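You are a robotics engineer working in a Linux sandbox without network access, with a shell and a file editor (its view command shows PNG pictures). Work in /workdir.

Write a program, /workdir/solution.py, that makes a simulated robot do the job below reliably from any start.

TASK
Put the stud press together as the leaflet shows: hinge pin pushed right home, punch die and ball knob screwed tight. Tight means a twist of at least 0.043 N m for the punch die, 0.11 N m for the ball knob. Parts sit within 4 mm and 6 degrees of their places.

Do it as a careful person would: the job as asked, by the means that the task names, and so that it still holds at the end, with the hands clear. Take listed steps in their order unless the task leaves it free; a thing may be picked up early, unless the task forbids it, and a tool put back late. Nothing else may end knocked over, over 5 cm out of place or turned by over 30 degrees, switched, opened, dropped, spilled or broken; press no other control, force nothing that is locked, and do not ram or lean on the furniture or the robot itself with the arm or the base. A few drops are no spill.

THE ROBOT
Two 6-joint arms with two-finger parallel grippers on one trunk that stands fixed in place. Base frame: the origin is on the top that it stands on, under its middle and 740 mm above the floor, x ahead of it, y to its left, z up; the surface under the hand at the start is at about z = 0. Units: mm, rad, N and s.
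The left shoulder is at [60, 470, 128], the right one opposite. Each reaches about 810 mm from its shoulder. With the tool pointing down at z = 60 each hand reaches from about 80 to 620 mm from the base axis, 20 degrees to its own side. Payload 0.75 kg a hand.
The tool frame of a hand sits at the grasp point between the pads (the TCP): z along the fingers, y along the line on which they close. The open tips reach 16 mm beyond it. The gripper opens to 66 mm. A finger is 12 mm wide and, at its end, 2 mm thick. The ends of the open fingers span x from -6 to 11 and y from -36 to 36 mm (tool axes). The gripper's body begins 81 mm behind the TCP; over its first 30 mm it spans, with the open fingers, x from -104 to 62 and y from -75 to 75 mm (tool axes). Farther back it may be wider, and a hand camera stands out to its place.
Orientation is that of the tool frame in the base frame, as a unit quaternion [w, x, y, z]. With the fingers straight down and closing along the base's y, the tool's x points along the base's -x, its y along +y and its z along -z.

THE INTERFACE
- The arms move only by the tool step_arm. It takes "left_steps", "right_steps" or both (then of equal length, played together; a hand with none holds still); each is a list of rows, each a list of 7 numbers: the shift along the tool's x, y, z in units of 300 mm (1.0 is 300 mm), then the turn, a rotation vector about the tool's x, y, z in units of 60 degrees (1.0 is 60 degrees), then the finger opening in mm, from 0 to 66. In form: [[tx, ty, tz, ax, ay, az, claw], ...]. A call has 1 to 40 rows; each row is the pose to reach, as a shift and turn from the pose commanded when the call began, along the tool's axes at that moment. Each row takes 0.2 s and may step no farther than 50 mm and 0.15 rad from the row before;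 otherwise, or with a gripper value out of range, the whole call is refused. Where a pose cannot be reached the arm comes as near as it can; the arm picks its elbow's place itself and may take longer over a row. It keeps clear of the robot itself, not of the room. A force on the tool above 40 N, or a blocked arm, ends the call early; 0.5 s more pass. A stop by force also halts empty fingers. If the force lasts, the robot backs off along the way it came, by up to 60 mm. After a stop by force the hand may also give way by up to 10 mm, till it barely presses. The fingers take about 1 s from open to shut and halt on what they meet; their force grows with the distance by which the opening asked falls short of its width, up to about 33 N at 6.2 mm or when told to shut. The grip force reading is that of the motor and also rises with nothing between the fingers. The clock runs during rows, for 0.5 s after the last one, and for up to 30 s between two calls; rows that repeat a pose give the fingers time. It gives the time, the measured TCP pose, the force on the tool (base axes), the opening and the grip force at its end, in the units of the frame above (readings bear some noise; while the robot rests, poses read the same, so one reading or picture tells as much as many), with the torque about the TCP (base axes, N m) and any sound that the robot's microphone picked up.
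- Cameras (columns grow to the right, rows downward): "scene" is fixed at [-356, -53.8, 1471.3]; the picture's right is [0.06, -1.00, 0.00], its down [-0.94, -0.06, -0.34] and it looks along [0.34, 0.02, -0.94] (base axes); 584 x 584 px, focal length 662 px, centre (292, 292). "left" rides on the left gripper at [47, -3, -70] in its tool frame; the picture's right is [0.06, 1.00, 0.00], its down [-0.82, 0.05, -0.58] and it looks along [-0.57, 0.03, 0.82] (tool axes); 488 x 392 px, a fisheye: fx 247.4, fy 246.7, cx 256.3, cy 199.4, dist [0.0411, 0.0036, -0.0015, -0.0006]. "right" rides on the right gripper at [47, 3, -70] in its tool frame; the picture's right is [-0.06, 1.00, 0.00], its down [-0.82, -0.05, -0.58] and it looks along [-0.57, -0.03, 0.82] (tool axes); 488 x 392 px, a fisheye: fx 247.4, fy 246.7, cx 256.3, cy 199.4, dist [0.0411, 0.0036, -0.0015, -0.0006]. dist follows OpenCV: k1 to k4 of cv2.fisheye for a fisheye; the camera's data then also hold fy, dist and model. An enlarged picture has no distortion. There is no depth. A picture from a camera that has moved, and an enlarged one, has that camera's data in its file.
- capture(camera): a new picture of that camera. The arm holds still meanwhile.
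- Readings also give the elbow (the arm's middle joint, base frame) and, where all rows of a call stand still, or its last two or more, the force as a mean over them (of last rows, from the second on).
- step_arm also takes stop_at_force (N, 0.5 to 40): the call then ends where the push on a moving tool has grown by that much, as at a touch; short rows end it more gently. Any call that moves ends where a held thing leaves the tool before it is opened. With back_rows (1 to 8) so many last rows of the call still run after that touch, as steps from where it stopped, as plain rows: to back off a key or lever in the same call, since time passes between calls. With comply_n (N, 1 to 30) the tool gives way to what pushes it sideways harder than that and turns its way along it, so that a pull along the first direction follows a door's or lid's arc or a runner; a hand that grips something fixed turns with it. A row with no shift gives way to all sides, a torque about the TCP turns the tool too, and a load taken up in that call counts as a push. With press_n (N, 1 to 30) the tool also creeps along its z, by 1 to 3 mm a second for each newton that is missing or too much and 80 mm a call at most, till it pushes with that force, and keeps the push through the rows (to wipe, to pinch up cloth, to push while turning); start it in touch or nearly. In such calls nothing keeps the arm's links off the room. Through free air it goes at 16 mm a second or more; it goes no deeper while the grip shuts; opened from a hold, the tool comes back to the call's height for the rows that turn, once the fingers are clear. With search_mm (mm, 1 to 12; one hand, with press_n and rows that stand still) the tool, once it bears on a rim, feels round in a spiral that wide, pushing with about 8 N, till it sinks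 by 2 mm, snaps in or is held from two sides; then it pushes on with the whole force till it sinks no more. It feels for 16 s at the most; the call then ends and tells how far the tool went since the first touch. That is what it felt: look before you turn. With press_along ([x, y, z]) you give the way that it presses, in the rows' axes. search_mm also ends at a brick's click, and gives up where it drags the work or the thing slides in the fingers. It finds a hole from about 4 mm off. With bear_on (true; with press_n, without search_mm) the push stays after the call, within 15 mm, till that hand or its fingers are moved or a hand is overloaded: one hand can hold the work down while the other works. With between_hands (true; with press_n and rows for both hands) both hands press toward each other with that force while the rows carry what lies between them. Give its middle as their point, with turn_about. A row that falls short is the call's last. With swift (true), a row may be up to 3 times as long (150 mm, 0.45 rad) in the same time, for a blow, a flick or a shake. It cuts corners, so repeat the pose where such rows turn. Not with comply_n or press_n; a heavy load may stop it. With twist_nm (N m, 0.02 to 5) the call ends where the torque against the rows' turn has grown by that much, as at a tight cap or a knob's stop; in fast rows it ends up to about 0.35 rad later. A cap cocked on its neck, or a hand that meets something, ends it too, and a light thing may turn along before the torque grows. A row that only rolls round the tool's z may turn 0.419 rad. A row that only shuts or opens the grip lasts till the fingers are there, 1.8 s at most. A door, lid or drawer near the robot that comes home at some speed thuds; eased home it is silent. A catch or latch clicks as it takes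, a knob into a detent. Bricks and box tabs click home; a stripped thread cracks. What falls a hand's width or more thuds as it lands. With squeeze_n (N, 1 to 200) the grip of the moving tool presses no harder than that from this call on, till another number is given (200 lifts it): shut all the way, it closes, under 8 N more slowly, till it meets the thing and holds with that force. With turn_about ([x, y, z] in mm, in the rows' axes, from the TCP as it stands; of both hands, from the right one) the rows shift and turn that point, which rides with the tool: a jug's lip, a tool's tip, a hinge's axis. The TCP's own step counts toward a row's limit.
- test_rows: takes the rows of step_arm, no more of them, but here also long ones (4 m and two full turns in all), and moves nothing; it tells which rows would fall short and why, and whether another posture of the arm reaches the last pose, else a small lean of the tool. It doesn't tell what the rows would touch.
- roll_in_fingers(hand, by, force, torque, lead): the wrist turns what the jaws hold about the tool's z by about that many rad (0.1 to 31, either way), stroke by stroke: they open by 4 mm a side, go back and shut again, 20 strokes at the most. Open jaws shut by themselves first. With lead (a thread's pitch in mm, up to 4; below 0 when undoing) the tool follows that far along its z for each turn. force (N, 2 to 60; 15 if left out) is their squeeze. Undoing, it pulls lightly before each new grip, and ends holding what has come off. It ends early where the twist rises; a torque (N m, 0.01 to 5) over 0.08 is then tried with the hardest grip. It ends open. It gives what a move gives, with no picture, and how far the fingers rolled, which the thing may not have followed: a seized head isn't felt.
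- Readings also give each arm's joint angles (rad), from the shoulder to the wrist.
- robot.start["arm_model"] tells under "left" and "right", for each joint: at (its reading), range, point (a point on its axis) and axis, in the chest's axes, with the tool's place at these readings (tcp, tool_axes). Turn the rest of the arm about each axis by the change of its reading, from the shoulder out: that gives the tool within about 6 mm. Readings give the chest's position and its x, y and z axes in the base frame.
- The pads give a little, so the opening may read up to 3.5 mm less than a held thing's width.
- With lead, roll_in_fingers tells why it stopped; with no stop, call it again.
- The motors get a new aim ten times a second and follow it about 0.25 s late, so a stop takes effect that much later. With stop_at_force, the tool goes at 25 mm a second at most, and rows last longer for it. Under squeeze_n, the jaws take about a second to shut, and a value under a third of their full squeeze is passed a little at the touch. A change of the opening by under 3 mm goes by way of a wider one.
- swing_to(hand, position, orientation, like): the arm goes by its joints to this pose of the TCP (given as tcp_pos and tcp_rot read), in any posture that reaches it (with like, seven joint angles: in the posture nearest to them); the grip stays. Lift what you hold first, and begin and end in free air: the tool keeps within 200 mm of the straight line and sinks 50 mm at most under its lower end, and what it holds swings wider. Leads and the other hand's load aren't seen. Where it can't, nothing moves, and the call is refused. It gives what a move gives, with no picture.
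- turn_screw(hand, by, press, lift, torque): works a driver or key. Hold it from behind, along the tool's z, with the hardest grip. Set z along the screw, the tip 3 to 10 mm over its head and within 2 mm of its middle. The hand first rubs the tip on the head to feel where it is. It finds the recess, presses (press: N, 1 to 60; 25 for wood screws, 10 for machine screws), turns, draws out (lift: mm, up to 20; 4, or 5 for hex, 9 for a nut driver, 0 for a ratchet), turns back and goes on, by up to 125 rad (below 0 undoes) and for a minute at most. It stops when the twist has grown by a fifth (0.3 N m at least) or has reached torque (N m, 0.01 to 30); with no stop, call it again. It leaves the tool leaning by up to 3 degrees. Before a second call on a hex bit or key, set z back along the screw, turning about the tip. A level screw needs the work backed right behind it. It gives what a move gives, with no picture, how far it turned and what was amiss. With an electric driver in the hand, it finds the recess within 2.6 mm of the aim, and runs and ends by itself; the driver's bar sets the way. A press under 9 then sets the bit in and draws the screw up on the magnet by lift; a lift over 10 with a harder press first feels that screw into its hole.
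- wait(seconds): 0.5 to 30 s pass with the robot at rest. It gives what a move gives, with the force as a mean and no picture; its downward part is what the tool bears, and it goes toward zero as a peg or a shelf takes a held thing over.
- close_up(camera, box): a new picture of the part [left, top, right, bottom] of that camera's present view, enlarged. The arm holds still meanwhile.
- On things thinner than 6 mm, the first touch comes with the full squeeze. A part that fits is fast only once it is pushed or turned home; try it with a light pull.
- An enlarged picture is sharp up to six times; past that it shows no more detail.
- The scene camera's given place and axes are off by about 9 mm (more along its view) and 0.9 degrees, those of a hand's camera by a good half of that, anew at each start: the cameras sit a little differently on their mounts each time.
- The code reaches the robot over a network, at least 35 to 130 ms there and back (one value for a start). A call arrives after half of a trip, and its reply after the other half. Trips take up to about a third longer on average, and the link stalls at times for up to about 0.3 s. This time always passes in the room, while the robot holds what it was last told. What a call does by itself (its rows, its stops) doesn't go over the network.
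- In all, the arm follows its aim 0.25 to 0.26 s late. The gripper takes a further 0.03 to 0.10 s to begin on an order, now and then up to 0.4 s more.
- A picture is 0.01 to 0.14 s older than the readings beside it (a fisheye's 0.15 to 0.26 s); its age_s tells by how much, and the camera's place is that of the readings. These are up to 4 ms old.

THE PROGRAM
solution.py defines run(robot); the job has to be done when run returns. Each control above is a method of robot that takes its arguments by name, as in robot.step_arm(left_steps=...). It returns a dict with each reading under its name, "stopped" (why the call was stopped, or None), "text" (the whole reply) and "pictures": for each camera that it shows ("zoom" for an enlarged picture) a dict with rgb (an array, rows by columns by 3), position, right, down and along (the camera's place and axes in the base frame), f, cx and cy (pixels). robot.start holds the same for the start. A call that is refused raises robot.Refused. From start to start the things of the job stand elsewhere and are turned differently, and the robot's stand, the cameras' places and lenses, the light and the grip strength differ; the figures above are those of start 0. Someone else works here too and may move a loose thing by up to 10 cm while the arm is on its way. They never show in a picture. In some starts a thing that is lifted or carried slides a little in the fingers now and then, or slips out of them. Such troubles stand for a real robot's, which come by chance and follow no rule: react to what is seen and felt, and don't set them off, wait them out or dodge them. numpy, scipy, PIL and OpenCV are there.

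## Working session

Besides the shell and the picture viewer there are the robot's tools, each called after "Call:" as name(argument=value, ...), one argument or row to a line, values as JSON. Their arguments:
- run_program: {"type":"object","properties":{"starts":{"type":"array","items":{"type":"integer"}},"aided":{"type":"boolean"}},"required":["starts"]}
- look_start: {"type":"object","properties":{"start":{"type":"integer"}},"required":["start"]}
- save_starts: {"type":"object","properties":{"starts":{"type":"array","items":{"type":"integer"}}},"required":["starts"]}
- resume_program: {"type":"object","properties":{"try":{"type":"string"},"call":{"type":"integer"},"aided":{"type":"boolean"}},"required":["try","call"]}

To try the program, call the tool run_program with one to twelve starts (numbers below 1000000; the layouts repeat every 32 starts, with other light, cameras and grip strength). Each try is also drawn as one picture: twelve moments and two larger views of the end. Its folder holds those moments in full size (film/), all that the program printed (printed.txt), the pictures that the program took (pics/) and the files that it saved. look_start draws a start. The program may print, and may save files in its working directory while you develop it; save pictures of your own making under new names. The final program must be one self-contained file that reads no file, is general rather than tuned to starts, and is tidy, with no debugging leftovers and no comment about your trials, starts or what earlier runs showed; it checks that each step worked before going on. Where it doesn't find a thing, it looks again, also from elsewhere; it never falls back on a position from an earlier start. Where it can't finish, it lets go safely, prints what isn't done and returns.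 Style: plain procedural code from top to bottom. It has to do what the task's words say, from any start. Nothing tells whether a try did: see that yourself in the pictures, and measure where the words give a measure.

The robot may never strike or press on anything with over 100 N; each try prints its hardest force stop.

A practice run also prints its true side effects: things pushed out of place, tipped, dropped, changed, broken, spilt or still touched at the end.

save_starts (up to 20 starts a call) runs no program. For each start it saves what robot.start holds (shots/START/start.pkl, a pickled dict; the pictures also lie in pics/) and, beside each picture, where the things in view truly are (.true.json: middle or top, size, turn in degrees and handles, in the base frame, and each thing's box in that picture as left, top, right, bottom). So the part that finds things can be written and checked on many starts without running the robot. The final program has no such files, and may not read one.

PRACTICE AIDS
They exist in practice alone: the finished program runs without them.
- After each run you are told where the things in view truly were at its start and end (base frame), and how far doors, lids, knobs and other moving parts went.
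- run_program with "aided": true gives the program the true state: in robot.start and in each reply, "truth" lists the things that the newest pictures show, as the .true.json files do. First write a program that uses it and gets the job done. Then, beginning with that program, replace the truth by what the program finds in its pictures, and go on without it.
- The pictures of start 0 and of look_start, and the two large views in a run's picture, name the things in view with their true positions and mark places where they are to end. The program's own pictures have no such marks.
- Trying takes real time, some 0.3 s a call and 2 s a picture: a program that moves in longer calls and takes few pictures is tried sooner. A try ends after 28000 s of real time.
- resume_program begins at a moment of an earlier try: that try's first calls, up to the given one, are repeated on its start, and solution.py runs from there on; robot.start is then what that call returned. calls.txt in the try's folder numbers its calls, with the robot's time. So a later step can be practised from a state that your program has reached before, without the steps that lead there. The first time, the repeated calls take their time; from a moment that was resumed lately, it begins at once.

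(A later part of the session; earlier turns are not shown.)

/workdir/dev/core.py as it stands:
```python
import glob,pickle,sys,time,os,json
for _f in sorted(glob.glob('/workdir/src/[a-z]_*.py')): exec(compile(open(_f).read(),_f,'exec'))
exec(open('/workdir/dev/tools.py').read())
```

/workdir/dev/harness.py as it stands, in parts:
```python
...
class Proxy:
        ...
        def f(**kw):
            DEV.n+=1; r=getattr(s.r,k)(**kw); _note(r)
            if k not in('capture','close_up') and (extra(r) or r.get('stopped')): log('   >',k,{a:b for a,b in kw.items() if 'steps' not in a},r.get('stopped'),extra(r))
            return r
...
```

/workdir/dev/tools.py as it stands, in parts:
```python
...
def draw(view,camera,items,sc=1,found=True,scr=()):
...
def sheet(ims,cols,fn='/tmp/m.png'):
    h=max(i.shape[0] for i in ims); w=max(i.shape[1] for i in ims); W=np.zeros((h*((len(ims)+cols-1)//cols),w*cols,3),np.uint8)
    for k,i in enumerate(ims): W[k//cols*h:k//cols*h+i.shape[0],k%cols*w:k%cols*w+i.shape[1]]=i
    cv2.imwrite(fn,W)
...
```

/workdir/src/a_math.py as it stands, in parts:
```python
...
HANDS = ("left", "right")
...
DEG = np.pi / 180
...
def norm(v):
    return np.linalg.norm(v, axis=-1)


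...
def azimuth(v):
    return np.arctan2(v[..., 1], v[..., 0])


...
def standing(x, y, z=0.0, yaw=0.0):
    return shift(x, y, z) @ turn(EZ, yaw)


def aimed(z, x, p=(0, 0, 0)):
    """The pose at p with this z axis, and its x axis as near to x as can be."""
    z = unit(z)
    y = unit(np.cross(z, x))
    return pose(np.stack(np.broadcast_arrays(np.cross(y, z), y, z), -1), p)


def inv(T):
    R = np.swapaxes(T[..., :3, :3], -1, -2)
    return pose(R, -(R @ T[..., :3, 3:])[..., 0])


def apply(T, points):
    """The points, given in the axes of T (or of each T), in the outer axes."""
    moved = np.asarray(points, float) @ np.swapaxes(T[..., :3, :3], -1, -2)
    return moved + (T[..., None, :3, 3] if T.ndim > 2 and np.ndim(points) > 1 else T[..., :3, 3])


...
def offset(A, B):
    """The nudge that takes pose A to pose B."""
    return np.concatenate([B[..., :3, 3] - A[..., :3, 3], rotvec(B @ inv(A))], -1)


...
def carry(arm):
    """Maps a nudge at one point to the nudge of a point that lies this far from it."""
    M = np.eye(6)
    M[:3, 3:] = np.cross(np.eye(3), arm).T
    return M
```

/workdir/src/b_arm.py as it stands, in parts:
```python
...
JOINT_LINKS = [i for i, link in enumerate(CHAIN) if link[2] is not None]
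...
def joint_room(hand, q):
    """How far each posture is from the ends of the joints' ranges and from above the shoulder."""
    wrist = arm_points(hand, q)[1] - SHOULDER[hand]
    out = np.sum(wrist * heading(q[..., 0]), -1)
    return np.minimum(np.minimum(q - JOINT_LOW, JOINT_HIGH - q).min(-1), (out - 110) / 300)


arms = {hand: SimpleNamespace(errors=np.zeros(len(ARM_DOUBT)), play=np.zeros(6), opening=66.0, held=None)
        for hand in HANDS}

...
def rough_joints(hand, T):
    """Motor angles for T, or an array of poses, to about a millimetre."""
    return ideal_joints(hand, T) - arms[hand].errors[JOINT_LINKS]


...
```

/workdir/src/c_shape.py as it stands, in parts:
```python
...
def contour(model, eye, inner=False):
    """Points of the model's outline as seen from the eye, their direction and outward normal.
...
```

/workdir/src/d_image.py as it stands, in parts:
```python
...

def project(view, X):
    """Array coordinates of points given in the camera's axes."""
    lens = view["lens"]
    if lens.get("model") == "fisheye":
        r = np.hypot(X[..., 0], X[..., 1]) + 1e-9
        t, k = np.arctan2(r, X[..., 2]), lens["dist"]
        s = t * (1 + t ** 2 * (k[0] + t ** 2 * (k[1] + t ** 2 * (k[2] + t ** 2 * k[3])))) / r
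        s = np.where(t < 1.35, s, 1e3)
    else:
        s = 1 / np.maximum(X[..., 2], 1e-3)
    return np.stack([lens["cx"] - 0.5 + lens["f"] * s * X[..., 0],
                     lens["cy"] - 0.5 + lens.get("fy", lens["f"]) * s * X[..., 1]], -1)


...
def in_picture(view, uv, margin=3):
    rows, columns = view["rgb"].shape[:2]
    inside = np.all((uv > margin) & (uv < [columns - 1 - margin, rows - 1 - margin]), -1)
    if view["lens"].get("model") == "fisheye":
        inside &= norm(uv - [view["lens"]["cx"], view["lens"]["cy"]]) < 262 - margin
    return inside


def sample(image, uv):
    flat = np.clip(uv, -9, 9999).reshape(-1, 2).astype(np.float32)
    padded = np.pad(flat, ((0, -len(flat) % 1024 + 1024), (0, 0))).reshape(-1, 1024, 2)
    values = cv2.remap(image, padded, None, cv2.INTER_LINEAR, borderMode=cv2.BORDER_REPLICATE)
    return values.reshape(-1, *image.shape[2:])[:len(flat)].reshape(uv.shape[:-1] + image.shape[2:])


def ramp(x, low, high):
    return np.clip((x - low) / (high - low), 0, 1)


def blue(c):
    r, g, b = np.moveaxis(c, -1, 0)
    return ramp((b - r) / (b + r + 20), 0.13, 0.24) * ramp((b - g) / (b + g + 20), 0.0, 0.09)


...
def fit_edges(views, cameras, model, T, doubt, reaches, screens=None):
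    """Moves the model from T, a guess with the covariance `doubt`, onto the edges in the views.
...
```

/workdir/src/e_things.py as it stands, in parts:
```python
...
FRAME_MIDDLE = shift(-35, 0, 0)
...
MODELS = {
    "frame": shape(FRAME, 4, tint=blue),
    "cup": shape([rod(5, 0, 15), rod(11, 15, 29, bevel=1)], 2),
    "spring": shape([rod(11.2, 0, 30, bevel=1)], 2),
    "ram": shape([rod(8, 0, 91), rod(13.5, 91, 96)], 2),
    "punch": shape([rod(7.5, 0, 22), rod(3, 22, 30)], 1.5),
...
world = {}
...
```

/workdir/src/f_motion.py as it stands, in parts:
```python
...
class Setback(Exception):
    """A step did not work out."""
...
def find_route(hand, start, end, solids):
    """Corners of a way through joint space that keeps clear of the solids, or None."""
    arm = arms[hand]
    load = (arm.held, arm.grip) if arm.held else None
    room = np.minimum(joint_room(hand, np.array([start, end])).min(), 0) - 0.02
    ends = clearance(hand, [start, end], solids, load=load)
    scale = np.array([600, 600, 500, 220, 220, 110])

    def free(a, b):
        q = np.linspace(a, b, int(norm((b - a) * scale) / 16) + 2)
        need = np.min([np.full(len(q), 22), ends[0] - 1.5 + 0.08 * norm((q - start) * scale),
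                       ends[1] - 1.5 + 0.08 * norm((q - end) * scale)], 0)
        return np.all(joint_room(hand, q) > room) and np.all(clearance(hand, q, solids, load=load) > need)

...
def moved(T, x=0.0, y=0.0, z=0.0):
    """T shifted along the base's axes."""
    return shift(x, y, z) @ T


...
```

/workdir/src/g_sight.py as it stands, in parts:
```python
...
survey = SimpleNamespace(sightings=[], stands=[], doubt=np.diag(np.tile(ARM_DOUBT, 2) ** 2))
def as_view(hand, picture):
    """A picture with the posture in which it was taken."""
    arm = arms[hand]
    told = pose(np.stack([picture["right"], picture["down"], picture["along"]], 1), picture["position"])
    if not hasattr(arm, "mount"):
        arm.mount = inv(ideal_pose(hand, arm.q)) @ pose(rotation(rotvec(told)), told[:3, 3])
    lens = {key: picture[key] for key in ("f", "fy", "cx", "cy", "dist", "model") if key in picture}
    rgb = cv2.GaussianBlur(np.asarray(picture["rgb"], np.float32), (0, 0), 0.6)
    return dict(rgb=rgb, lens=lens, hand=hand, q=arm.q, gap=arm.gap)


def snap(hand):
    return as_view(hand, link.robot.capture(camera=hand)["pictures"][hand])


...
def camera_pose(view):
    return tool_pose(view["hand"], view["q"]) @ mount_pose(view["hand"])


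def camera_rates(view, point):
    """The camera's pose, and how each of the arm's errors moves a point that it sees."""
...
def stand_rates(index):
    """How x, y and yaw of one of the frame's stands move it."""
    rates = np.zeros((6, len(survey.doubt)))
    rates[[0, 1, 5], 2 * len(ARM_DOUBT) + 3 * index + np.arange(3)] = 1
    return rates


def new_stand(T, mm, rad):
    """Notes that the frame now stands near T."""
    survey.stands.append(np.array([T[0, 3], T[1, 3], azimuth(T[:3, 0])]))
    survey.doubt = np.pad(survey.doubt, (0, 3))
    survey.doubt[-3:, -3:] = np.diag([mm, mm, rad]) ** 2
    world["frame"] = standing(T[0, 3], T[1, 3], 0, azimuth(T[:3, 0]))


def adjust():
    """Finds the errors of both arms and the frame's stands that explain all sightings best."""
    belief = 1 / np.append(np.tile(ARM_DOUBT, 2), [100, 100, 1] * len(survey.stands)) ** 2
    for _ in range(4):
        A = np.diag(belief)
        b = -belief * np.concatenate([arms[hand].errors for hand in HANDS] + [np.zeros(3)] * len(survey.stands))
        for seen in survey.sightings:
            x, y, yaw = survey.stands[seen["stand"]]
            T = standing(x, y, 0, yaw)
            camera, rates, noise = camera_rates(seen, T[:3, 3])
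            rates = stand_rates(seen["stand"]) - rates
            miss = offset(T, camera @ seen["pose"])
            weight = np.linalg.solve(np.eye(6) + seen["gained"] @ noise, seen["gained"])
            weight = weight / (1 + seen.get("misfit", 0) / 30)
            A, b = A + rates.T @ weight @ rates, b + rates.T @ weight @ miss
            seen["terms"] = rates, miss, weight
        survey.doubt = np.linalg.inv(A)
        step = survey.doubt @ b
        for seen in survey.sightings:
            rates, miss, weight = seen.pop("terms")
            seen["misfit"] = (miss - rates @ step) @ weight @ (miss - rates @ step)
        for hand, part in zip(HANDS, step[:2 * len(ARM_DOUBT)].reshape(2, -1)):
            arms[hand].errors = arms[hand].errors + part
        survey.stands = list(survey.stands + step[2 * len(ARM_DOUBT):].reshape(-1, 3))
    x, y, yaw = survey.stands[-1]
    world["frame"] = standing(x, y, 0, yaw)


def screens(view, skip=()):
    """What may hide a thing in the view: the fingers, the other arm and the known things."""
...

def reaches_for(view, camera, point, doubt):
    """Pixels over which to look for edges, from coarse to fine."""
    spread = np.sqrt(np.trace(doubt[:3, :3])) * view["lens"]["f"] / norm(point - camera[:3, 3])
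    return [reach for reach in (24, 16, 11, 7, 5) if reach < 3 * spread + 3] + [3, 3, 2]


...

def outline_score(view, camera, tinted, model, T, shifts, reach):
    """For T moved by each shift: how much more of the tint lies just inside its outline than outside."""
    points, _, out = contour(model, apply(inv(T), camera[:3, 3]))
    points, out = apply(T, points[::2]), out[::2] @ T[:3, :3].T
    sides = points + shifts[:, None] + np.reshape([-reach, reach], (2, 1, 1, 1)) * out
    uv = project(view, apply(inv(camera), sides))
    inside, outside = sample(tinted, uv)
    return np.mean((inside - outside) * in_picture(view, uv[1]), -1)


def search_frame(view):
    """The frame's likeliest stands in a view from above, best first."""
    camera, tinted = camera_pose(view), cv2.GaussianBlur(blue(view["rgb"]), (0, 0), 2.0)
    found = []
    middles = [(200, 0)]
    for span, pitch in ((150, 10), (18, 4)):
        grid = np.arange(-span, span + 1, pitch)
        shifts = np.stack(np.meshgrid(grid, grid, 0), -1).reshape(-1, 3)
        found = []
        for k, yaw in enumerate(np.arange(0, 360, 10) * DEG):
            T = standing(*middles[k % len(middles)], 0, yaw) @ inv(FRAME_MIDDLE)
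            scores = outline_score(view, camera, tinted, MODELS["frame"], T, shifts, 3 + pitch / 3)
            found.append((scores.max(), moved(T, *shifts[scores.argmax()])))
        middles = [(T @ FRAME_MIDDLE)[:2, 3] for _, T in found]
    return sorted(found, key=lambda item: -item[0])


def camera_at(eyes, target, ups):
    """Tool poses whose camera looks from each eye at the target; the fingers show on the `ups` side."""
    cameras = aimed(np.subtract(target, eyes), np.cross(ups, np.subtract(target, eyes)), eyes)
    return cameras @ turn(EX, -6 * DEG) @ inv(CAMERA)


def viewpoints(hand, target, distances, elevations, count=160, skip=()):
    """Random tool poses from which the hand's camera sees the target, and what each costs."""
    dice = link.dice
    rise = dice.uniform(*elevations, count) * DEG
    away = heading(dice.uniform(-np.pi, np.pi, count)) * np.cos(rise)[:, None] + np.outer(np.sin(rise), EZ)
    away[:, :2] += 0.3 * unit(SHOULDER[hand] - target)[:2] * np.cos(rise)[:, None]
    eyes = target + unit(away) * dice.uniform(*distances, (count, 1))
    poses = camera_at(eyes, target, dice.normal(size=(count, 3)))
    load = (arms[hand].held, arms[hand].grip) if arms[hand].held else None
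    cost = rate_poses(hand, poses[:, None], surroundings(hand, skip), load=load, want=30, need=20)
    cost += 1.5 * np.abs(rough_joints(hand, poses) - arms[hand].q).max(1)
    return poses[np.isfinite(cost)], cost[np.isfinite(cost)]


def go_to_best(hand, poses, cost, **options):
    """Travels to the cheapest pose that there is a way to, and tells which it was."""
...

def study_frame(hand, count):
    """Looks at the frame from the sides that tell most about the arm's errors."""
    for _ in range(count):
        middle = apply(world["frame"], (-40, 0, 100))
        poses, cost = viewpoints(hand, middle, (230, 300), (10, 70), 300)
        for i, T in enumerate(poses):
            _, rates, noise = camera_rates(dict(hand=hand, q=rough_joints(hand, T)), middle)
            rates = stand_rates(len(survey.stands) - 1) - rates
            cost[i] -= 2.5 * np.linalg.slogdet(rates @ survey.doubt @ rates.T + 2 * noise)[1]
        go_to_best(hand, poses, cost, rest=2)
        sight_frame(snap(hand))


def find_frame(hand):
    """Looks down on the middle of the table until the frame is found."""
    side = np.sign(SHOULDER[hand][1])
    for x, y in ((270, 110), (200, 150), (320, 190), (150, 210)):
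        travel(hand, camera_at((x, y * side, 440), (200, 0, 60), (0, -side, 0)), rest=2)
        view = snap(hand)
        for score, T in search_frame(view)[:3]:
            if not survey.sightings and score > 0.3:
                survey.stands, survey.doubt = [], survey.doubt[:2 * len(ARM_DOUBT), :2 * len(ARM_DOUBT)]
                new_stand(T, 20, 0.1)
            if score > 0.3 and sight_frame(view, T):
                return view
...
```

```bash
cd /workdir && cat runs/011_start2/log.txt runs/011_start15/log.txt | cut -c1-260
```

```text
[2 4s]    > step_arm {} None ['left hand out of reach, approached as far as the arm can: row 7 (row 7: joint 5 at its end (1 is at the shoulder); short by 3.0 mm and 0.105 rad)']
[3 4s] left offs [-0.    0.68  0.08 -0.36 -3.1   0.18] mount [-0.3 -0.   3.5  0.1 -0.1  0. ] frame err [ 8.9 -2.  -0.8] [(np.float64(0.82), np.float64(0.0))]
[7 17s] left offs [-0.    0.35 -0.27  0.01 -2.63  0.16] mount [-5.7 -1.7  6.8  0.1  0.3  0. ] frame err [11.8 -2.7 -0.6] [(np.float64(0.82), np.float64(0.4)), (np.float64(0.64), np.float64(0.7))]
[11 22s] left offs [-0.    0.35 -0.27  0.01 -2.63  0.16] mount [-5.7 -1.7  6.8  0.1  0.3  0. ] frame err [11.8 -2.7 -0.6] [(np.float64(0.82), np.float64(0.4)), (np.float64(0.64), np.float64(0.7))]
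[15 28s] left offs [-0.    0.35 -0.27  0.01 -2.63  0.16] mount [-5.7 -1.7  6.8  0.1  0.3  0. ] frame err [11.8 -2.7 -0.6] [(np.float64(0.82), np.float64(0.4)), (np.float64(0.64), np.float64(0.7))]
[19 35s] left offs [-0.    0.35 -0.27  0.01 -2.63  0.16] mount [-5.7 -1.7  6.8  0.1  0.3  0. ] frame err [11.8 -2.7 -0.6] [(np.float64(0.82), np.float64(0.4)), (np.float64(0.64), np.float64(0.7))]
[21 41s]    > step_arm {} None ['right hand out of reach, approached as far as the arm can: row 7 (row 7: joint 5 at its end (1 is at the shoulder); short by 26.0 mm and 0.105 rad)']
[22 41s] right offs [ 3.21 -1.17 -0.68 -4.94 -1.99 -4.3 ] mount [ 1.2  2.3  0.2  0.3 -0.  -0.1] frame err [26.5  4.4  1.4] [(np.float64(0.52), np.float64(0.2))]
[26 52s] right offs [ 3.21 -1.17 -0.68 -4.94 -1.99 -4.3 ] mount [ 1.2  2.3  0.2  0.3 -0.  -0.1] frame err [26.5  4.4  1.4] [(np.float64(0.52), np.float64(0.2))]
[30 56s] right offs [ 3.21 -1.17 -0.68 -4.94 -1.99 -4.3 ] mount [ 1.2  2.3  0.2  0.3 -0.  -0.1] frame err [26.5  4.4  1.4] [(np.float64(0.52), np.float64(0.2))]
[34 61s] right offs [ 3.21 -1.17 -0.68 -4.94 -1.99 -4.3 ] mount [ 1.2  2.3  0.2  0.3 -0.  -0.1] frame err [26.5  4.4  1.4] [(np.float64(0.52), np.float64(0.2))]
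[38 69s] right offs [ 0.27 -3.13 -1.22 -3.09  0.39 -5.62] mount [-19.6   5.3  12.3   0.9   0.3  -0.2] frame err [29.3  6.2  1.8] [(np.float64(0.52), np.float64(9.4)), (np.float64(0.51), np.float64(3.3))]
[39 76s] CHECKPOINT cal call 39 real 99
[40 81s] settle [-2.2 -0.9  4.6 -0.9 -0.1 -0. ]
[41 82s] settle [ 1.9  1.9  1.7  0.1 -0.2  0.4]
[42 83s] settle [-0.4 -0.8 -0.8 -0.1 -0.  -0.1]
[43 84s] settle [ 0.4  0.3 -1.8  0.2 -0.3 -0.1]
[44 85s] settle [-0.7 -0.1 -0.1  0.2  0.  -0.1]
[45 86s] end [-0.5 -0.6  0.2  0.1 -0.1 -0.2]
[46 87s] slide [-0.  -0.5 -0.2  0.2  0.1 -0.2]
[47 88s] slide [ 0.8 -0.2 -2.2  0.2  0.  -0.2]
[48 89s] slide [ 0.2  0.5 -1.7  0.3  0.1 -0.2]
[49 91s] settle [-2.2 -1.1  2.2 -0.1  0.3  0.2]
[50 92s] settle [ 0.5 -0.  -0.5 -0.1  0.   0.2]
[51 93s] settle [ 0.5  0.4 -0.8  0.1  0.2 -0.3]
[52 94s] settle [ 0.6  0.3 -1.2  0.1 -0.1  0.2]
[53 95s] settle [-0.5 -0.6  0.  -0.   0.2 -0.1]
[54 96s] end [-0.1 -0.   0.8  0.1  0.2 -0.6]
[55 97s] slide [ 1.1  0.1 -1.1  0.1 -0.1  0. ]
[56 98s] slide [ 0.9  1.  -0.1  0.  -0.1  0. ]
[57 99s] slide [ 0.6  1.5 -0.4  0.1 -0.1  0.1]
[58 101s] settle [-1.1 -2.2  2.1 -0.6 -0.2 -0.1]
[59 102s] settle [-0.   2.1  1.4 -0.1  0.5  0. ]
[60 103s] settle [ 0.7  0.2  0.5 -0.4 -0.3 -0. ]
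[61 104s] settle [-0.9  0.1  1.   0.  -0.2 -0.1]
[62 105s] settle [ 0.5  0.2  0.9 -0.  -0.1  0.1]
[63 106s] end [ 0.3 -0.3 -2.  -0.1  0.3  0.2]
[64 107s] slide [ 0.   1.6 -0.2 -0.1  0.3  0.1]
[65 108s] slide [ 0.2  1.4 -0.1 -0.   0.3  0.1]
[66 109s] slide [ 0.1  1.6 -0.3  0.1  0.4  0.1]
[2 5s]    > step_arm {} None ['left hand out of reach, approached as far as the arm can: row 10 (row 10: joint 5 at its end (1 is at the shoulder); short by 8.0 mm and 0.105 rad)']
[3 5s] left offs [ 0.   -0.11 -0.18 -0.79 -1.15  0.22] mount [-0.1  0.   0.4  0.  -0.   0. ] frame err [  4.5 -33.4   0.1] [(np.float64(0.62), np.float64(0.3))]
[7 18s] left offs [ 0.   -0.42  0.64  0.15  1.8   0.18] mount [ 2.6  0.7 -3.9  0.2  0.6 -0. ] frame err [-9.2 -0.4 -0. ] [(np.float64(0.62), np.float64(6.6)), (np.float64(0.87), np.float64(11.2)), (np.float64(0.78), np.float64(1.4))]
[11 34s] left offs [-0.    0.24 -0.22 -0.24  1.83  0.25] mount [ 0.   0.8 -0.7 -0.1  0.4  0. ] frame err [-6.7 -5.1 -0.2] [(np.float64(0.62), np.float64(14.1)), (np.float64(0.87), np.float64(10.9)), (np.float64(0.78), np.float64(5.8)), (np.float64(0.7), np.flo
[15 40s] left offs [-0.    0.14 -0.07 -0.07  1.94  0.08] mount [-0.1  0.  -1.5 -0.1  0.3  0. ] frame err [-6.7 -3.2 -0.1] [(np.float64(0.62), np.float64(17.5)), (np.float64(0.87), np.float64(13.8)), (np.float64(0.78), np.float64(4.9)), (np.float64(0.7), np.flo
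[19 45s] left offs [ 0.    0.16 -0.06 -0.    1.97  0.06] mount [-0.2  0.1 -1.8 -0.   0.3  0. ] frame err [-6.8 -3.  -0.1] [(np.float64(0.62), np.float64(17.8)), (np.float64(0.87), np.float64(13.9)), (np.float64(0.78), np.float64(5.2)), (np.float64(0.7), np.flo
[21 50s]    > step_arm {} None ['right hand out of reach, approached as far as the arm can: row 7 (row 7: joint 5 at its end (1 is at the shoulder); short by 25.0 mm and 0.105 rad)']
[23 52s]    > step_arm {} None ['right hand out of reach, approached as far as the arm can: row 2 (row 2: joint 5 at its end (1 is at the shoulder); short by 19.0 mm and 0.07 rad)']
[24 52s] right offs [  4.86   3.05   0.3   23.33 -25.53  88.34] mount [35.3 38.   9.5 -1.   0.8  1.9] frame err [286.8 210.8  41.2] [(np.float64(0.51), np.float64(1630.5))]
[28 60s] right offs [  4.86   3.05   0.3   23.33 -25.53  88.34] mount [35.3 38.   9.5 -1.   0.8  1.9] frame err [286.8 210.8  41.2] [(np.float64(0.51), np.float64(1630.5))]
[32 65s] right offs [  4.86   3.05   0.3   23.33 -25.53  88.34] mount [35.3 38.   9.5 -1.   0.8  1.9] frame err [286.8 210.8  41.2] [(np.float64(0.51), np.float64(1630.5))]
[36 71s] right offs [  4.86   3.05   0.3   23.33 -25.53  88.34] mount [35.3 38.   9.5 -1.   0.8  1.9] frame err [286.8 210.8  41.2] [(np.float64(0.51), np.float64(1630.5))]
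```

```bash
cd /workdir/dev && cat >> core.py <<'E'
def load(run,n=None,state=True):
    if n is None: return [load(run,int(f[-8:-4]),False) for f in sorted(glob.glob(f'/workdir/runs/{run}/views/*.pkl'))]
    v=pickle.load(open(f'/workdir/runs/{run}/views/{n:04d}.pkl','rb')); v['raw']=v['rgb']; v['rgb']=cv2.GaussianBlur(v['rgb'].astype(np.float32),(0,0),0.6)
    if state: setstate(v)
    return v
def setstate(v):
    for h in HANDS: vars(arms[h]).update(v['arms'][h])
    world.clear(); world.update(v['world'])
def setcp(run,tag):
    d=pickle.load(open(f'/workdir/runs/{run}/cp_{tag}.pkl','rb'))
    for h in HANDS: vars(arms[h]).update(d['arms'][h])
    world.clear(); world.update(d['world']); vars(survey).update(d['survey'])
    if 'job' in globals(): vars(job).update(d['job'])
    return d
def tframe(v): t=v['truth']['frame']; return standing(*t['centre'][:2],0,(t['yaw']-90)*DEG)@inv(FRAME_MIDDLE)
def label(im,t): cv2.putText(im,str(t),(4,16),0,0.55,(0,255,255),2); return im
E
python3 - <<'E'
from core import *
ims=[]
for run,ns in (('011_start2',(3,22,5,9)),('011_start15',(3,24,5,7))):
    for n in ns:
        v=load(run,n); items=[]
        if n in (3,22,24):
            t=time.time(); R=search_frame(v); print(run,n,[(round(s,2),(offset(tframe(v),T)[[0,1,5]]*[1,1,57]).round()) for s,T in R[:4]],time.time()-t); items=[(MODELS['frame'],R[0][1])]
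        else: items=[(MODELS['frame'],world['frame'])]
        ims.append(label(draw(v,camera_pose(v),items,found=False),n))
sheet(ims,4)
E
```

```text
011_start2 3 [(np.float32(0.58), array([ 3., 21., -2.])), (np.float32(0.5), array([-21., -45., 177.])), (np.float32(0.38), array([-11.,  22.,   8.])), (np.float32(0.37), array([ -11.,  -47., -171.]))] 0.7293705940246582
011_start2 22 [(np.float32(0.37), array([21., -6.,  8.])), (np.float32(0.35), array([15., -3., -2.])), (np.float32(0.31), array([15., -5., 18.])), (np.float32(0.29), array([   5.,  -77., -171.]))] 0.8493022918701172
011_start15 3 [(np.float32(0.38), array([ 11., -18.,   5.])), (np.float32(0.33), array([  1., -16.,  -5.])), (np.float32(0.31), array([  23.,   51., -174.])), (np.float32(0.27), array([-51.,  67., -85.]))] 0.7667584419250488
011_start15 24 [(np.float32(0.34), array([ 35.,  64., 174.])), (np.float32(0.32), array([  37.,   66., -164.])), (np.float32(0.29), array([39., -4., 15.])), (np.float32(0.29), array([17., -4.,  5.]))] 0.7948222160339355
```

View /tmp/m.png

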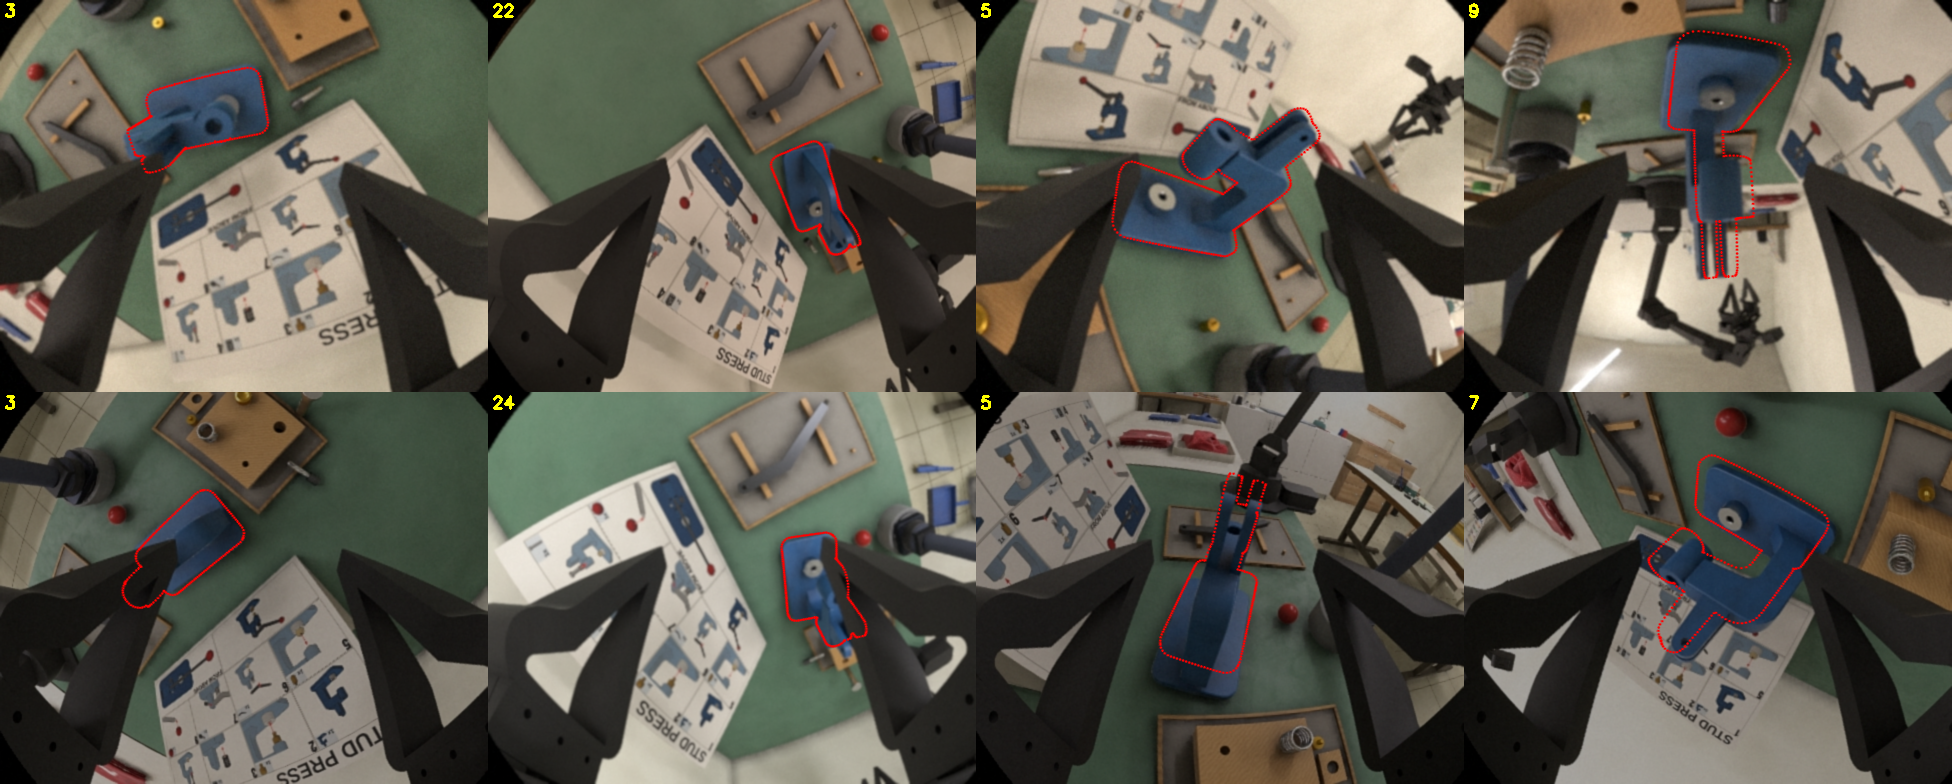

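```bash
cd /workdir && python3 - <<'E'
s=open('/workdir/src/g_sight.py').read()
a=s.index('def reaches_for'); b=s.index('def camera_at')
s=s[:a]+'''def outline_score(view, camera, tinted, model, T, shifts, reach):
    """For T moved by each shift: how much more of the tint lies just inside its outline than outside."""
    points, _, out = contour(model, apply(inv(T), camera[:3, 3]))
    every = len(points) // 100 + 1
    points, out = apply(T, points[::every]), out[::every] @ T[:3, :3].T
    sides = points + shifts[:, None] + np.reshape([-reach, reach], (2, 1, 1, 1)) * out
    uv = project(view, apply(inv(camera), sides.reshape(-1, 3)).reshape(sides.shape))
    inside, outside = sample(tinted, uv)
    return np.mean((inside - outside) * in_picture(view, uv[1]), -1)


def grid(span, pitch, T=np.eye(4)):
    """Shifts that cover a square in the xy plane of T."""
    steps = np.arange(-(span // pitch), span // pitch + 1) * pitch
    return np.stack(np.meshgrid(steps, steps, 0), -1).reshape(-1, 3) @ T[:3, :3].T


def fit_frame(view, T):
    """Fits the frame's outline in the view, starting from T. Returns a sighting."""
    camera, rates, noise = camera_rates(view, T[:3, 3])
    rates = stand_rates(len(survey.stands) - 1) - rates
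    doubt = 2 * (rates @ survey.doubt @ rates.T + noise)
    middle = apply(T, (-40, 0, 100))
    spread = np.sqrt(np.trace((carry(middle - T[:3, 3]) @ doubt @ carry(middle - T[:3, 3]).T)[:3, :3]))
    if spread > 4:
        shifts = grid(min(2 * spread, 45), 3, aimed(middle - camera[:3, 3], (0.3, 0.5, 0.7)))
        tinted = cv2.GaussianBlur(blue(view["rgb"]), (0, 0), 1.5)
        T = moved(T, *shifts[outline_score(view, camera, tinted, MODELS["frame"], T, shifts, 4).argmax()])
    pixels = min(spread, 5) * view["lens"]["f"] / norm(middle - camera[:3, 3])
    reaches = [reach for reach in (24, 16, 11, 8, 6, 6, 4) if reach < 2 * pixels + 3] + [3, 3, 2]
    T, gained, share = fit_edges([view], [camera], MODELS["frame"], T, doubt, reaches, [screens(view, ["frame"])])
    miss = offset(world["frame"], T)
    surprise = miss @ gained @ np.linalg.solve(np.eye(6) + doubt @ gained, miss)
    return dict(hand=view["hand"], q=view["q"], pose=inv(camera) @ T, gained=gained, share=share,
                stand=len(survey.stands) - 1, good=share > 0.6 and surprise < 25)


def sight_frame(view):
    """Learns from the frame's outline in the view. Tells whether it was where it should be."""
    seen = fit_frame(view, world["frame"])
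    if seen["good"]:
        survey.sightings.append(seen)
        adjust()
    return seen["good"]


def search_frame(view):
    """Looks for the frame all over the middle of the table and, if it is there, takes that as its stand."""
    camera, tinted = camera_pose(view), cv2.GaussianBlur(blue(view["rgb"]), (0, 0), 2.0)
    found = []
    for yaw in np.arange(0, 360, 10) * DEG:
        T = standing(200, 0, 0, yaw) @ inv(FRAME_MIDDLE)
        for span, pitch in ((140, 10), (16, 4)):
            shifts = grid(span, pitch)
            scores = outline_score(view, camera, tinted, MODELS["frame"], T, shifts, 3 + pitch / 3)
            T = moved(T, *shifts[scores.argmax()])
        found.append((scores.max(), T))
    new_stand(T, 20, 0.12)
    fits = []
    for _, T in sorted(found, key=lambda item: -item[0])[:6]:
        world["frame"] = T
        fits.append((fit_frame(view, T), T))
    seen, T = max(fits, key=lambda fit: fit[0]["share"] * fit[0]["good"])
    survey.stands[-1][:] = T[0, 3], T[1, 3], azimuth(T[:3, 0])
    if seen["good"] and seen["share"] > 0.7:
        survey.sightings.append(seen)
        adjust()
        return True
    del world["frame"]
    return False


'''+s[b:]
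a=s.index('def study_frame')
s=s[:a]+'''def study_frame(hand, count):
    """Looks at the frame from the sides that tell most about the arm's errors. Tells how often it fitted."""
    fitted = 0
    for _ in range(count):
        middle = apply(world["frame"], (-40, 0, 100))
        poses, cost = viewpoints(hand, middle, (230, 300), (10, 65), 300)
        for i, T in enumerate(poses):
            _, rates, noise = camera_rates(dict(hand=hand, q=rough_joints(hand, T)), middle)
            rates = stand_rates(len(survey.stands) - 1) - rates
            cost[i] -= 2.5 * np.linalg.slogdet(rates @ survey.doubt @ rates.T + 2 * noise)[1]
        go_to_best(hand, poses, cost, rest=2)
        fitted += sight_frame(snap(hand))
    return fitted


def find_frame(hand):
    """Looks at the middle of the table, from one side after another, until the frame is found."""
    world.pop("frame", None)
    for _ in range(6):
        go_to_best(hand, *viewpoints(hand, np.array([200, 0, 90]), (330, 380), (30, 50), 300), rest=2)
        if search_frame(snap(hand)):
            return
    raise Setback("the frame was not found")
'''
s=s.replace('''        b = -belief * np.concatenate([arms[hand].errors for hand in HANDS] + [np.zeros(3)] * len(survey.stands))''','''        b = -belief * np.pad(np.append(*(arms[hand].errors for hand in HANDS)), (0, 3 * len(survey.stands)))''')
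s=s.replace('''    poses = camera_at(eyes, target, dice.normal(size=(count, 3)))
''','''    poses = camera_at(eyes, target, dice.normal(size=(count, 3)))
''')
open('/workdir/src/g_sight.py','w').write(s)
s=open('/workdir/src/f_motion.py').read()
s=s.replace('''    room = np.minimum(joint_room(hand, np.array([start, end])).min(), 0) - 0.02
''','''    room = min(joint_room(hand, start), 0) - 0.03
''')
open('/workdir/src/f_motion.py','w').write(s)
E
cd dev; cat > t1.py <<'E'
from core import *
run=sys.argv[1]; V=load(run); setstate(V[0]); world.clear()
for h in HANDS: arms[h].errors=np.zeros(24); arms[h].mount=V[-1]['arms'][h]['mount']
ims=[]
for v in V:
    if v['n']==0 or v['n'] in (3,22,24): continue
    for h in HANDS: arms[h].q=v['arms'][h]['q']
    t=time.time()
    if 'frame' not in world: ok=search_frame(v); sh=0
    else: sh=fit_frame(v,world['frame'])['share']; ok=sight_frame(v)
    h=v['hand']; print(v['n'],h,ok,round(sh,2),(arms[h].errors[JOINT_LINKS]*57.3),(offset(tframe(v),world['frame'])[[0,1,5]]*[1,1,57]) if 'frame' in world else '',round(time.time()-t,1))
print([round(float(s['misfit']),1) for s in survey.sightings])
for v in V[3:15]: ims.append(label(draw(v,camera_pose(v),[(MODELS['frame'],world['frame'])],scr=screens(v,['frame'])),v['n']))
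sheet(ims,4)
E
python3 t1.py 011_start15; python3 t1.py 011_start2
```

```text
5 left True 0 [ 0.    0.17  0.17 -2.58  1.3   1.01] [  1.8  -12.37   1.62] 1.1
7 left True 0.79 [-0.    0.26 -0.16  0.57  2.08 -0.06] [-7.82 -5.85 -0.23] 0.2
9 left True 0.69 [-0.    0.58 -0.61  0.09  1.89 -0.02] [-5.92 -6.77  0.04] 0.1
11 left True 0.7 [-0.    0.21 -0.18 -0.19  1.69  0.08] [-6.68 -4.28 -0.11] 0.1
13 left False 0.39 [-0.    0.21 -0.18 -0.19  1.69  0.08] [-6.68 -4.28 -0.11] 0.1
15 left True 0.67 [-0.    0.13 -0.02 -0.04  1.78 -0.08] [-6.71 -2.58  0.04] 0.1
17 left True 0.72 [-0.    0.16 -0.02 -0.01  1.81 -0.11] [-6.7  -2.39  0.07] 0.1
19 left True 0.9 [ 0.    0.19 -0.02  0.02  1.81 -0.09] [-6.73 -2.47  0.05] 0.1
26 right False 0.0 [0. 0. 0. 0. 0. 0.] [-6.73 -2.47  0.05] 0.1
28 right False 0.0 [0. 0. 0. 0. 0. 0.] [-6.73 -2.47  0.05] 0.1
30 right False 0.0 [0. 0. 0. 0. 0. 0.] [-6.73 -2.47  0.05] 0.1
32 right False 0.0 [0. 0. 0. 0. 0. 0.] [-6.73 -2.47  0.05] 0.1
34 right False 0.0 [0. 0. 0. 0. 0. 0.] [-6.73 -2.47  0.05] 0.1
36 right False 0.0 [0. 0. 0. 0. 0. 0.] [-6.73 -2.47  0.05] 0.1
[17.7, 2.3, 2.4, 7.8, 0.4, 1.6, 0.3]
5 left False 0 [0. 0. 0. 0. 0. 0.]  1.1
7 left False 0 [0. 0. 0. 0. 0. 0.]  1.2
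9 left False 0 [0. 0. 0. 0. 0. 0.]  1.3
11 left False 0 [0. 0. 0. 0. 0. 0.]  1.2
13 left False 0 [0. 0. 0. 0. 0. 0.]  1.1
15 left False 0 [0. 0. 0. 0. 0. 0.]  1.2
17 left False 0 [0. 0. 0. 0. 0. 0.]  1.1
19 left False 0 [0. 0. 0. 0. 0. 0.]  1.2
26 right True 0 [-0.    0.35  0.29 -0.89  0.26 -1.98] [ 6.07 -1.4  -0.29] 1.1
28 right True 0.77 [ 0.    0.16 -0.02 -0.    0.15 -2.68] [ 7.89 -5.34 -0.84] 0.1
30 right True 0.76 [-0.    0.25 -0.53  0.35 -0.63 -3.21] [ 6.63  0.6  -0.42] 0.1
32 right True 0.76 [-0.    0.58 -0.84  0.43 -0.47 -3.18] [ 4.91  1.89 -0.54] 0.1
34 right True 0.76 [ 0.    0.74 -0.95  0.42 -0.47 -3.11] [ 4.82  2.94 -0.45] 0.1
36 right True 0.69 [-0.    0.8  -1.    0.4  -0.49 -3.1 ] [ 4.69  3.23 -0.4 ] 0.1
38 right True 0.82 [-0.    0.81 -1.06  0.36 -0.55 -3.12] [ 5.05  4.16 -0.21] 0.1
[0.4, 0.6, 0.2, 0.8, 0.2, 0.4, 0.8]
```

```bash
cd /workdir/dev; python3 - <<'E'
from core import *
ims=[]
for run,ns in (('011_start2',(5,9,13,17)),('011_start15',(5,13,15,11))):
    row=[]
    for n in ns:
        v=load(run,n); ims.append(label(draw(v,np.eye(4),[]),n)); row.append(cv2.cvtColor((blue(v['rgb'])*255).astype(np.uint8),cv2.COLOR_GRAY2BGR))
    ims+=row
sheet([cv2.resize(i,None,fx=.8,fy=.8) for i in ims],4)
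for s in range(16):
    st=pickle.load(open(f'../shots/{s}/start.pkl','rb')); o=[]
    for c,p in st['pictures'].items():
        x=p['rgb'].reshape(-1,3).astype(float); m=(x[:,1]>1.12*x[:,0])&(x[:,1]>1.08*x[:,2])&(x[:,1]>30); g=np.median(x[m],0); o.append(f'{c[0]} {g[1]:.0f} {g[0]/g[1]:.2f} {g[2]/g[1]:.2f}')
    print(s,o)
E
```

```text
0 ['s 99 0.79 0.83', 'r 99 0.78 0.85', 'l 85 0.79 0.82']
1 ['s 91 0.79 0.87', 'r 129 0.75 0.88', 'l 101 0.78 0.86']
2 ['s 102 0.83 0.76', 'r 107 0.86 0.79', 'l 106 0.84 0.77']
3 ['s 104 0.83 0.80', 'r 114 0.84 0.81', 'l 119 0.84 0.79']
4 ['s 110 0.78 0.80', 'r 83 0.78 0.78', 'l 125 0.80 0.78']
5 ['s 106 0.81 0.79', 'r 96 0.77 0.82', 'l 97 0.75 0.84']
6 ['s 109 0.81 0.77', 'r 90 0.81 0.78', 'l 86 0.79 0.77']
7 ['s 135 0.81 0.80', 'r 130 0.82 0.84', 'l 116 0.84 0.78']
8 ['s 108 0.77 0.87', 'r 89 0.75 0.85', 'l 110 0.78 0.86']
9 ['s 92 0.83 0.82', 'r 88 0.80 0.84', 'l 84 0.79 0.82']
10 ['s 112 0.77 0.81', 'r 124 0.80 0.81', 'l 112 0.76 0.82']
11 ['s 134 0.79 0.82', 'r 113 0.62 0.91', 'l 108 0.82 0.77']
12 ['s 82 0.77 0.82', 'r 87 0.79 0.82', 'l 86 0.79 0.81']
13 ['s 112 0.78 0.87', 'r 102 0.75 0.90', 'l 117 0.78 0.86']
14 ['s 131 0.82 0.84', 'r 123 0.76 0.89', 'l 105 0.80 0.85']
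15 ['s 118 0.74 0.86', 'r 139 0.79 0.83', 'l 76 0.80 0.79']
```

View /tmp/m.png

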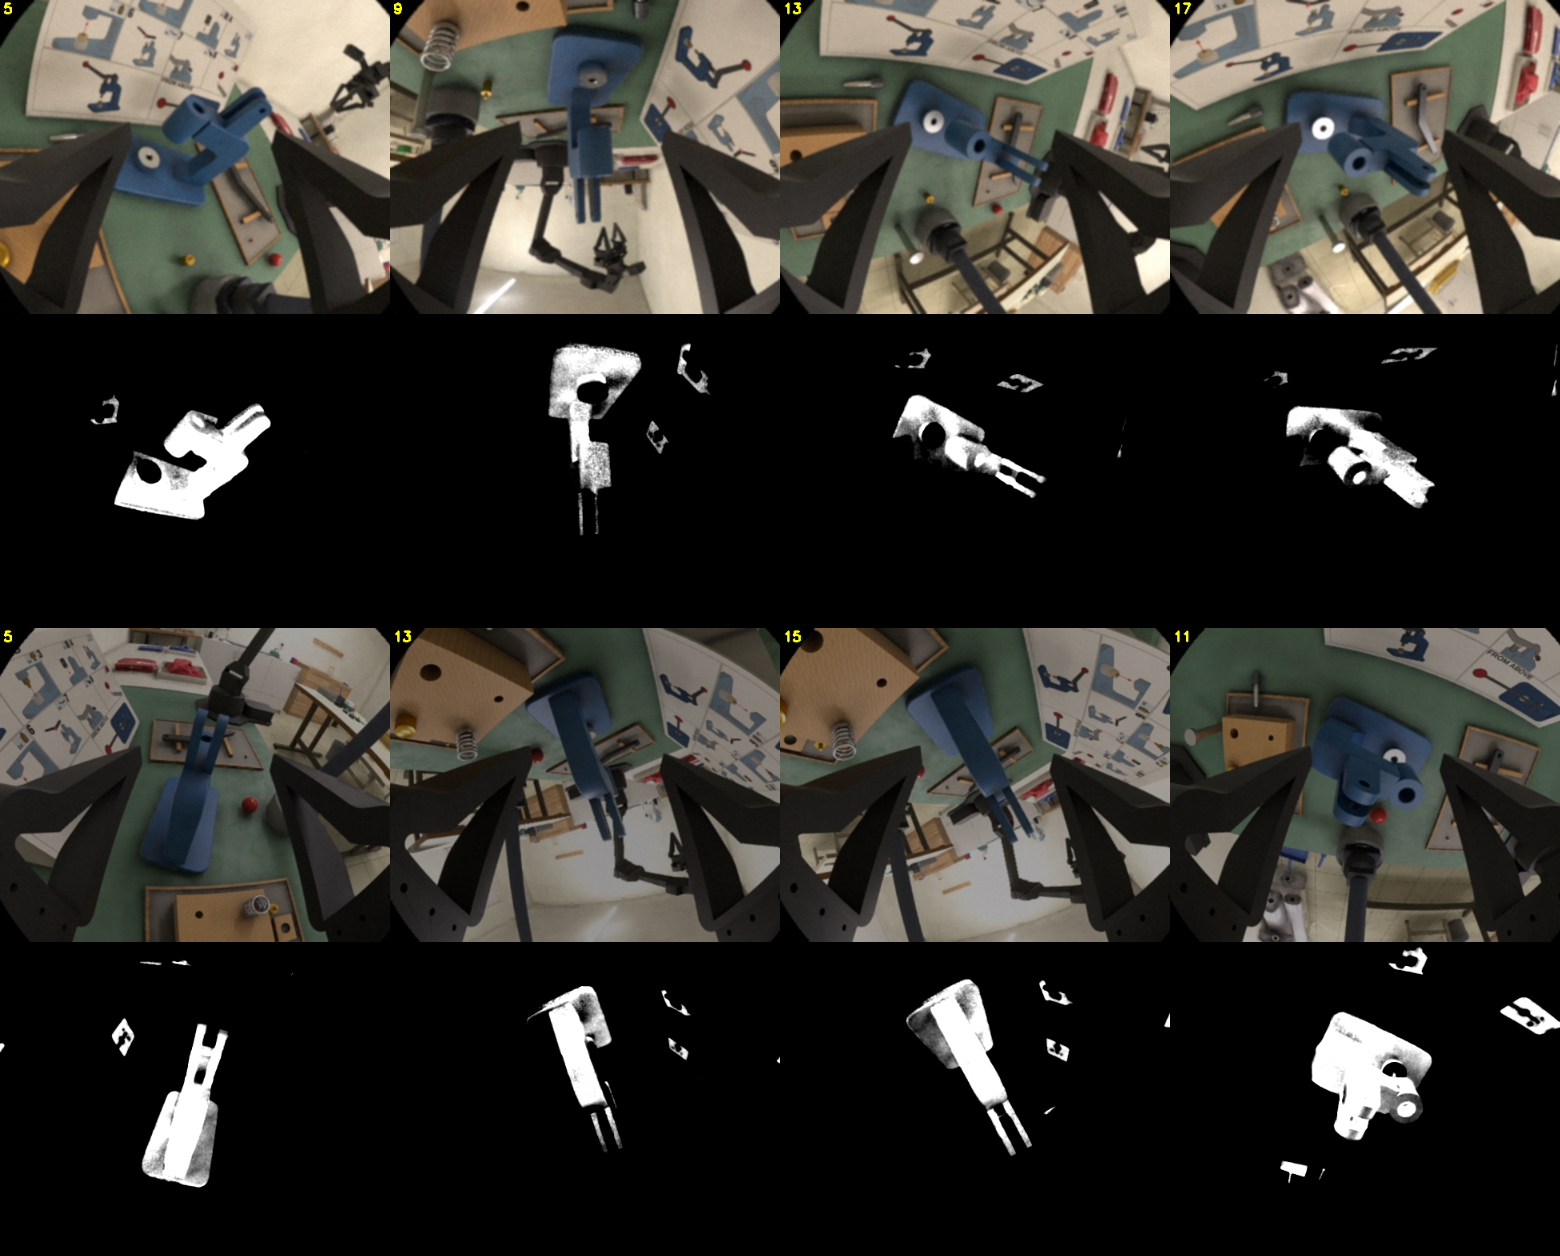

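```bash
cd /workdir && python3 - <<'E'
s=open('/workdir/src/g_sight.py').read()
s=s.replace('''    rgb = cv2.GaussianBlur(np.asarray(picture["rgb"], np.float32), (0, 0), 0.6)
    return dict(rgb=rgb,''','''    return dict(rgb=balanced(picture["rgb"], arm.greens),''')
open('/workdir/src/g_sight.py','w').write(s)
s=open('/workdir/src/d_image.py').read()
s=s.replace('''def blue(c):
    r, g, b = np.moveaxis(c, -1, 0)
    return ramp((b - r) / (b + r + 20), 0.13, 0.24) * ramp((b - g) / (b + g + 20), 0.0, 0.09)
''','''def balanced(rgb, greens):
    """The picture without its camera's colour cast; `greens` collects how that camera shows the table."""
    rgb = cv2.GaussianBlur(np.asarray(rgb, np.float32), (0, 0), 0.6)
    c = rgb[::3, ::3].reshape(-1, 3)
    c = c[(c[:, 1] > 1.08 * np.maximum(c[:, 0], c[:, 2])) & (c[:, 1] > 35)]
    if len(c) > 1500:
        greens.append(np.median(c, 0))
    return rgb * np.float32(TABLE_GREEN / np.median(greens or [TABLE_GREEN], 0))


def blue(c):
    r, g, b = np.moveaxis(c, -1, 0)
    return ramp((b - r) / (b + r + 20), 0.04, 0.17) * ramp((b - g) / (b + g + 20), -0.025, 0.055)
''').replace('''def project(view, X):''','''TABLE_GREEN = np.array([79.0, 100.0, 82.0])


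def project(view, X):''')
open('/workdir/src/d_image.py','w').write(s)
s=open('/workdir/src/b_arm.py').read()
s=s.replace('''opening=66.0, held=None)
        for hand in HANDS}''','''opening=66.0, held=None,
                              greens=[]) for hand in HANDS}''')
open('/workdir/src/b_arm.py','w').write(s)
s=open('/workdir/dev/core.py').read()
s=s.replace('''v['rgb']=cv2.GaussianBlur(v['rgb'].astype(np.float32),(0,0),0.6)''','''v['rgb']=balanced(v['rgb'],list(v['arms'][v['hand']].get('greens',[])))''')
open('/workdir/dev/core.py','w').write(s)
E
cd dev; python3 t1.py 011_start15 | head -8; python3 t1.py 011_start2
```

```text
5 left True 0 [ 0.    0.52  0.51 -3.79  2.04  1.99] [  1.24 -13.     1.8 ] 1.2
7 left True 0.83 [ 0.    0.11 -0.12  0.03  2.13 -0.09] [-6.55 -3.45  0.28] 0.2
9 left True 0.83 [ 0.    0.1  -0.2  -0.11  1.99 -0.09] [-6.25 -3.02  0.41] 0.1
11 left True 0.87 [ 0.    0.08 -0.15 -0.16  1.88  0.08] [-6.74 -2.89  0.26] 0.1
13 left True 0.72 [ 0.    0.01 -0.04 -0.08  1.95  0.03] [-6.5  -1.72  0.37] 0.1
15 left True 0.9 [ 0.    0.01 -0.04 -0.04  1.96 -0.01] [-6.5  -1.66  0.4 ] 0.1
17 left True 0.84 [-0.    0.02 -0.05 -0.03  1.97 -0.02] [-6.51 -1.68  0.4 ] 0.1
19 left True 0.93 [-0.    0.02 -0.03 -0.02  1.95  0.01] [-6.6  -1.65  0.38] 0.1
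5 left True 0 [-0.    0.61  0.73 -0.7  -0.3  -1.21] [18.56 14.76  1.79] 1.1
7 left True 0.8 [ 0.    0.63 -0.19 -0.52 -2.96  0.01] [ 8.68 -1.07 -0.7 ] 0.2
9 left True 0.76 [ 0.    0.92 -0.44 -0.49 -2.96 -0.06] [ 8.36 -0.98 -0.8 ] 0.1
11 left True 0.8 [ 0.    1.03 -0.55 -0.52 -3.01 -0.1 ] [ 8.89 -2.03 -0.77] 0.1
13 left True 0.77 [ 0.    0.84 -0.35 -0.51 -3.03 -0.1 ] [ 9.1  -2.36 -0.71] 0.1
15 left True 0.72 [-0.    1.05 -0.57 -0.64 -3.04 -0.1 ] [ 9.79 -2.71 -0.65] 0.1
17 left True 0.68 [-0.    0.91 -0.43 -0.65 -3.04 -0.09] [ 9.59 -1.84 -0.64] 0.1
19 left True 0.71 [ 0.    0.91 -0.43 -0.66 -3.06 -0.08] [ 9.66 -1.86 -0.64] 0.1
26 right True 0.8 [-0.21  0.39  0.21 -0.61  0.32 -2.13] [ 9.26 -2.11 -0.7 ] 0.2
28 right True 0.85 [-0.12  0.28 -0.29 -0.03  0.01 -2.83] [ 8.68 -2.61 -0.78] 0.2
30 right True 0.81 [-0.28  0.14 -0.39  0.38 -0.61 -3.19] [ 9.4  -1.79 -0.68] 0.1
32 right True 0.83 [-0.35  0.4  -0.63  0.48 -0.44 -3.2 ] [ 8.15 -1.96 -0.84] 0.1
34 right True 0.77 [-0.41  0.55 -0.72  0.53 -0.38 -3.15] [ 7.84 -1.58 -0.88] 0.1
36 right True 0.79 [-0.42  0.6  -0.76  0.51 -0.4  -3.11] [ 7.76 -1.48 -0.89] 0.1
38 right True 0.84 [-0.54  0.66 -0.89  0.38 -0.46 -3.12] [ 9.19 -0.32 -0.69] 0.1
[1.4, 2.6, 1.1, 0.9, 1.3, 1.1, 0.2, 0.2, 0.5, 0.6, 0.6, 0.9, 0.4, 0.5, 0.9]
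```

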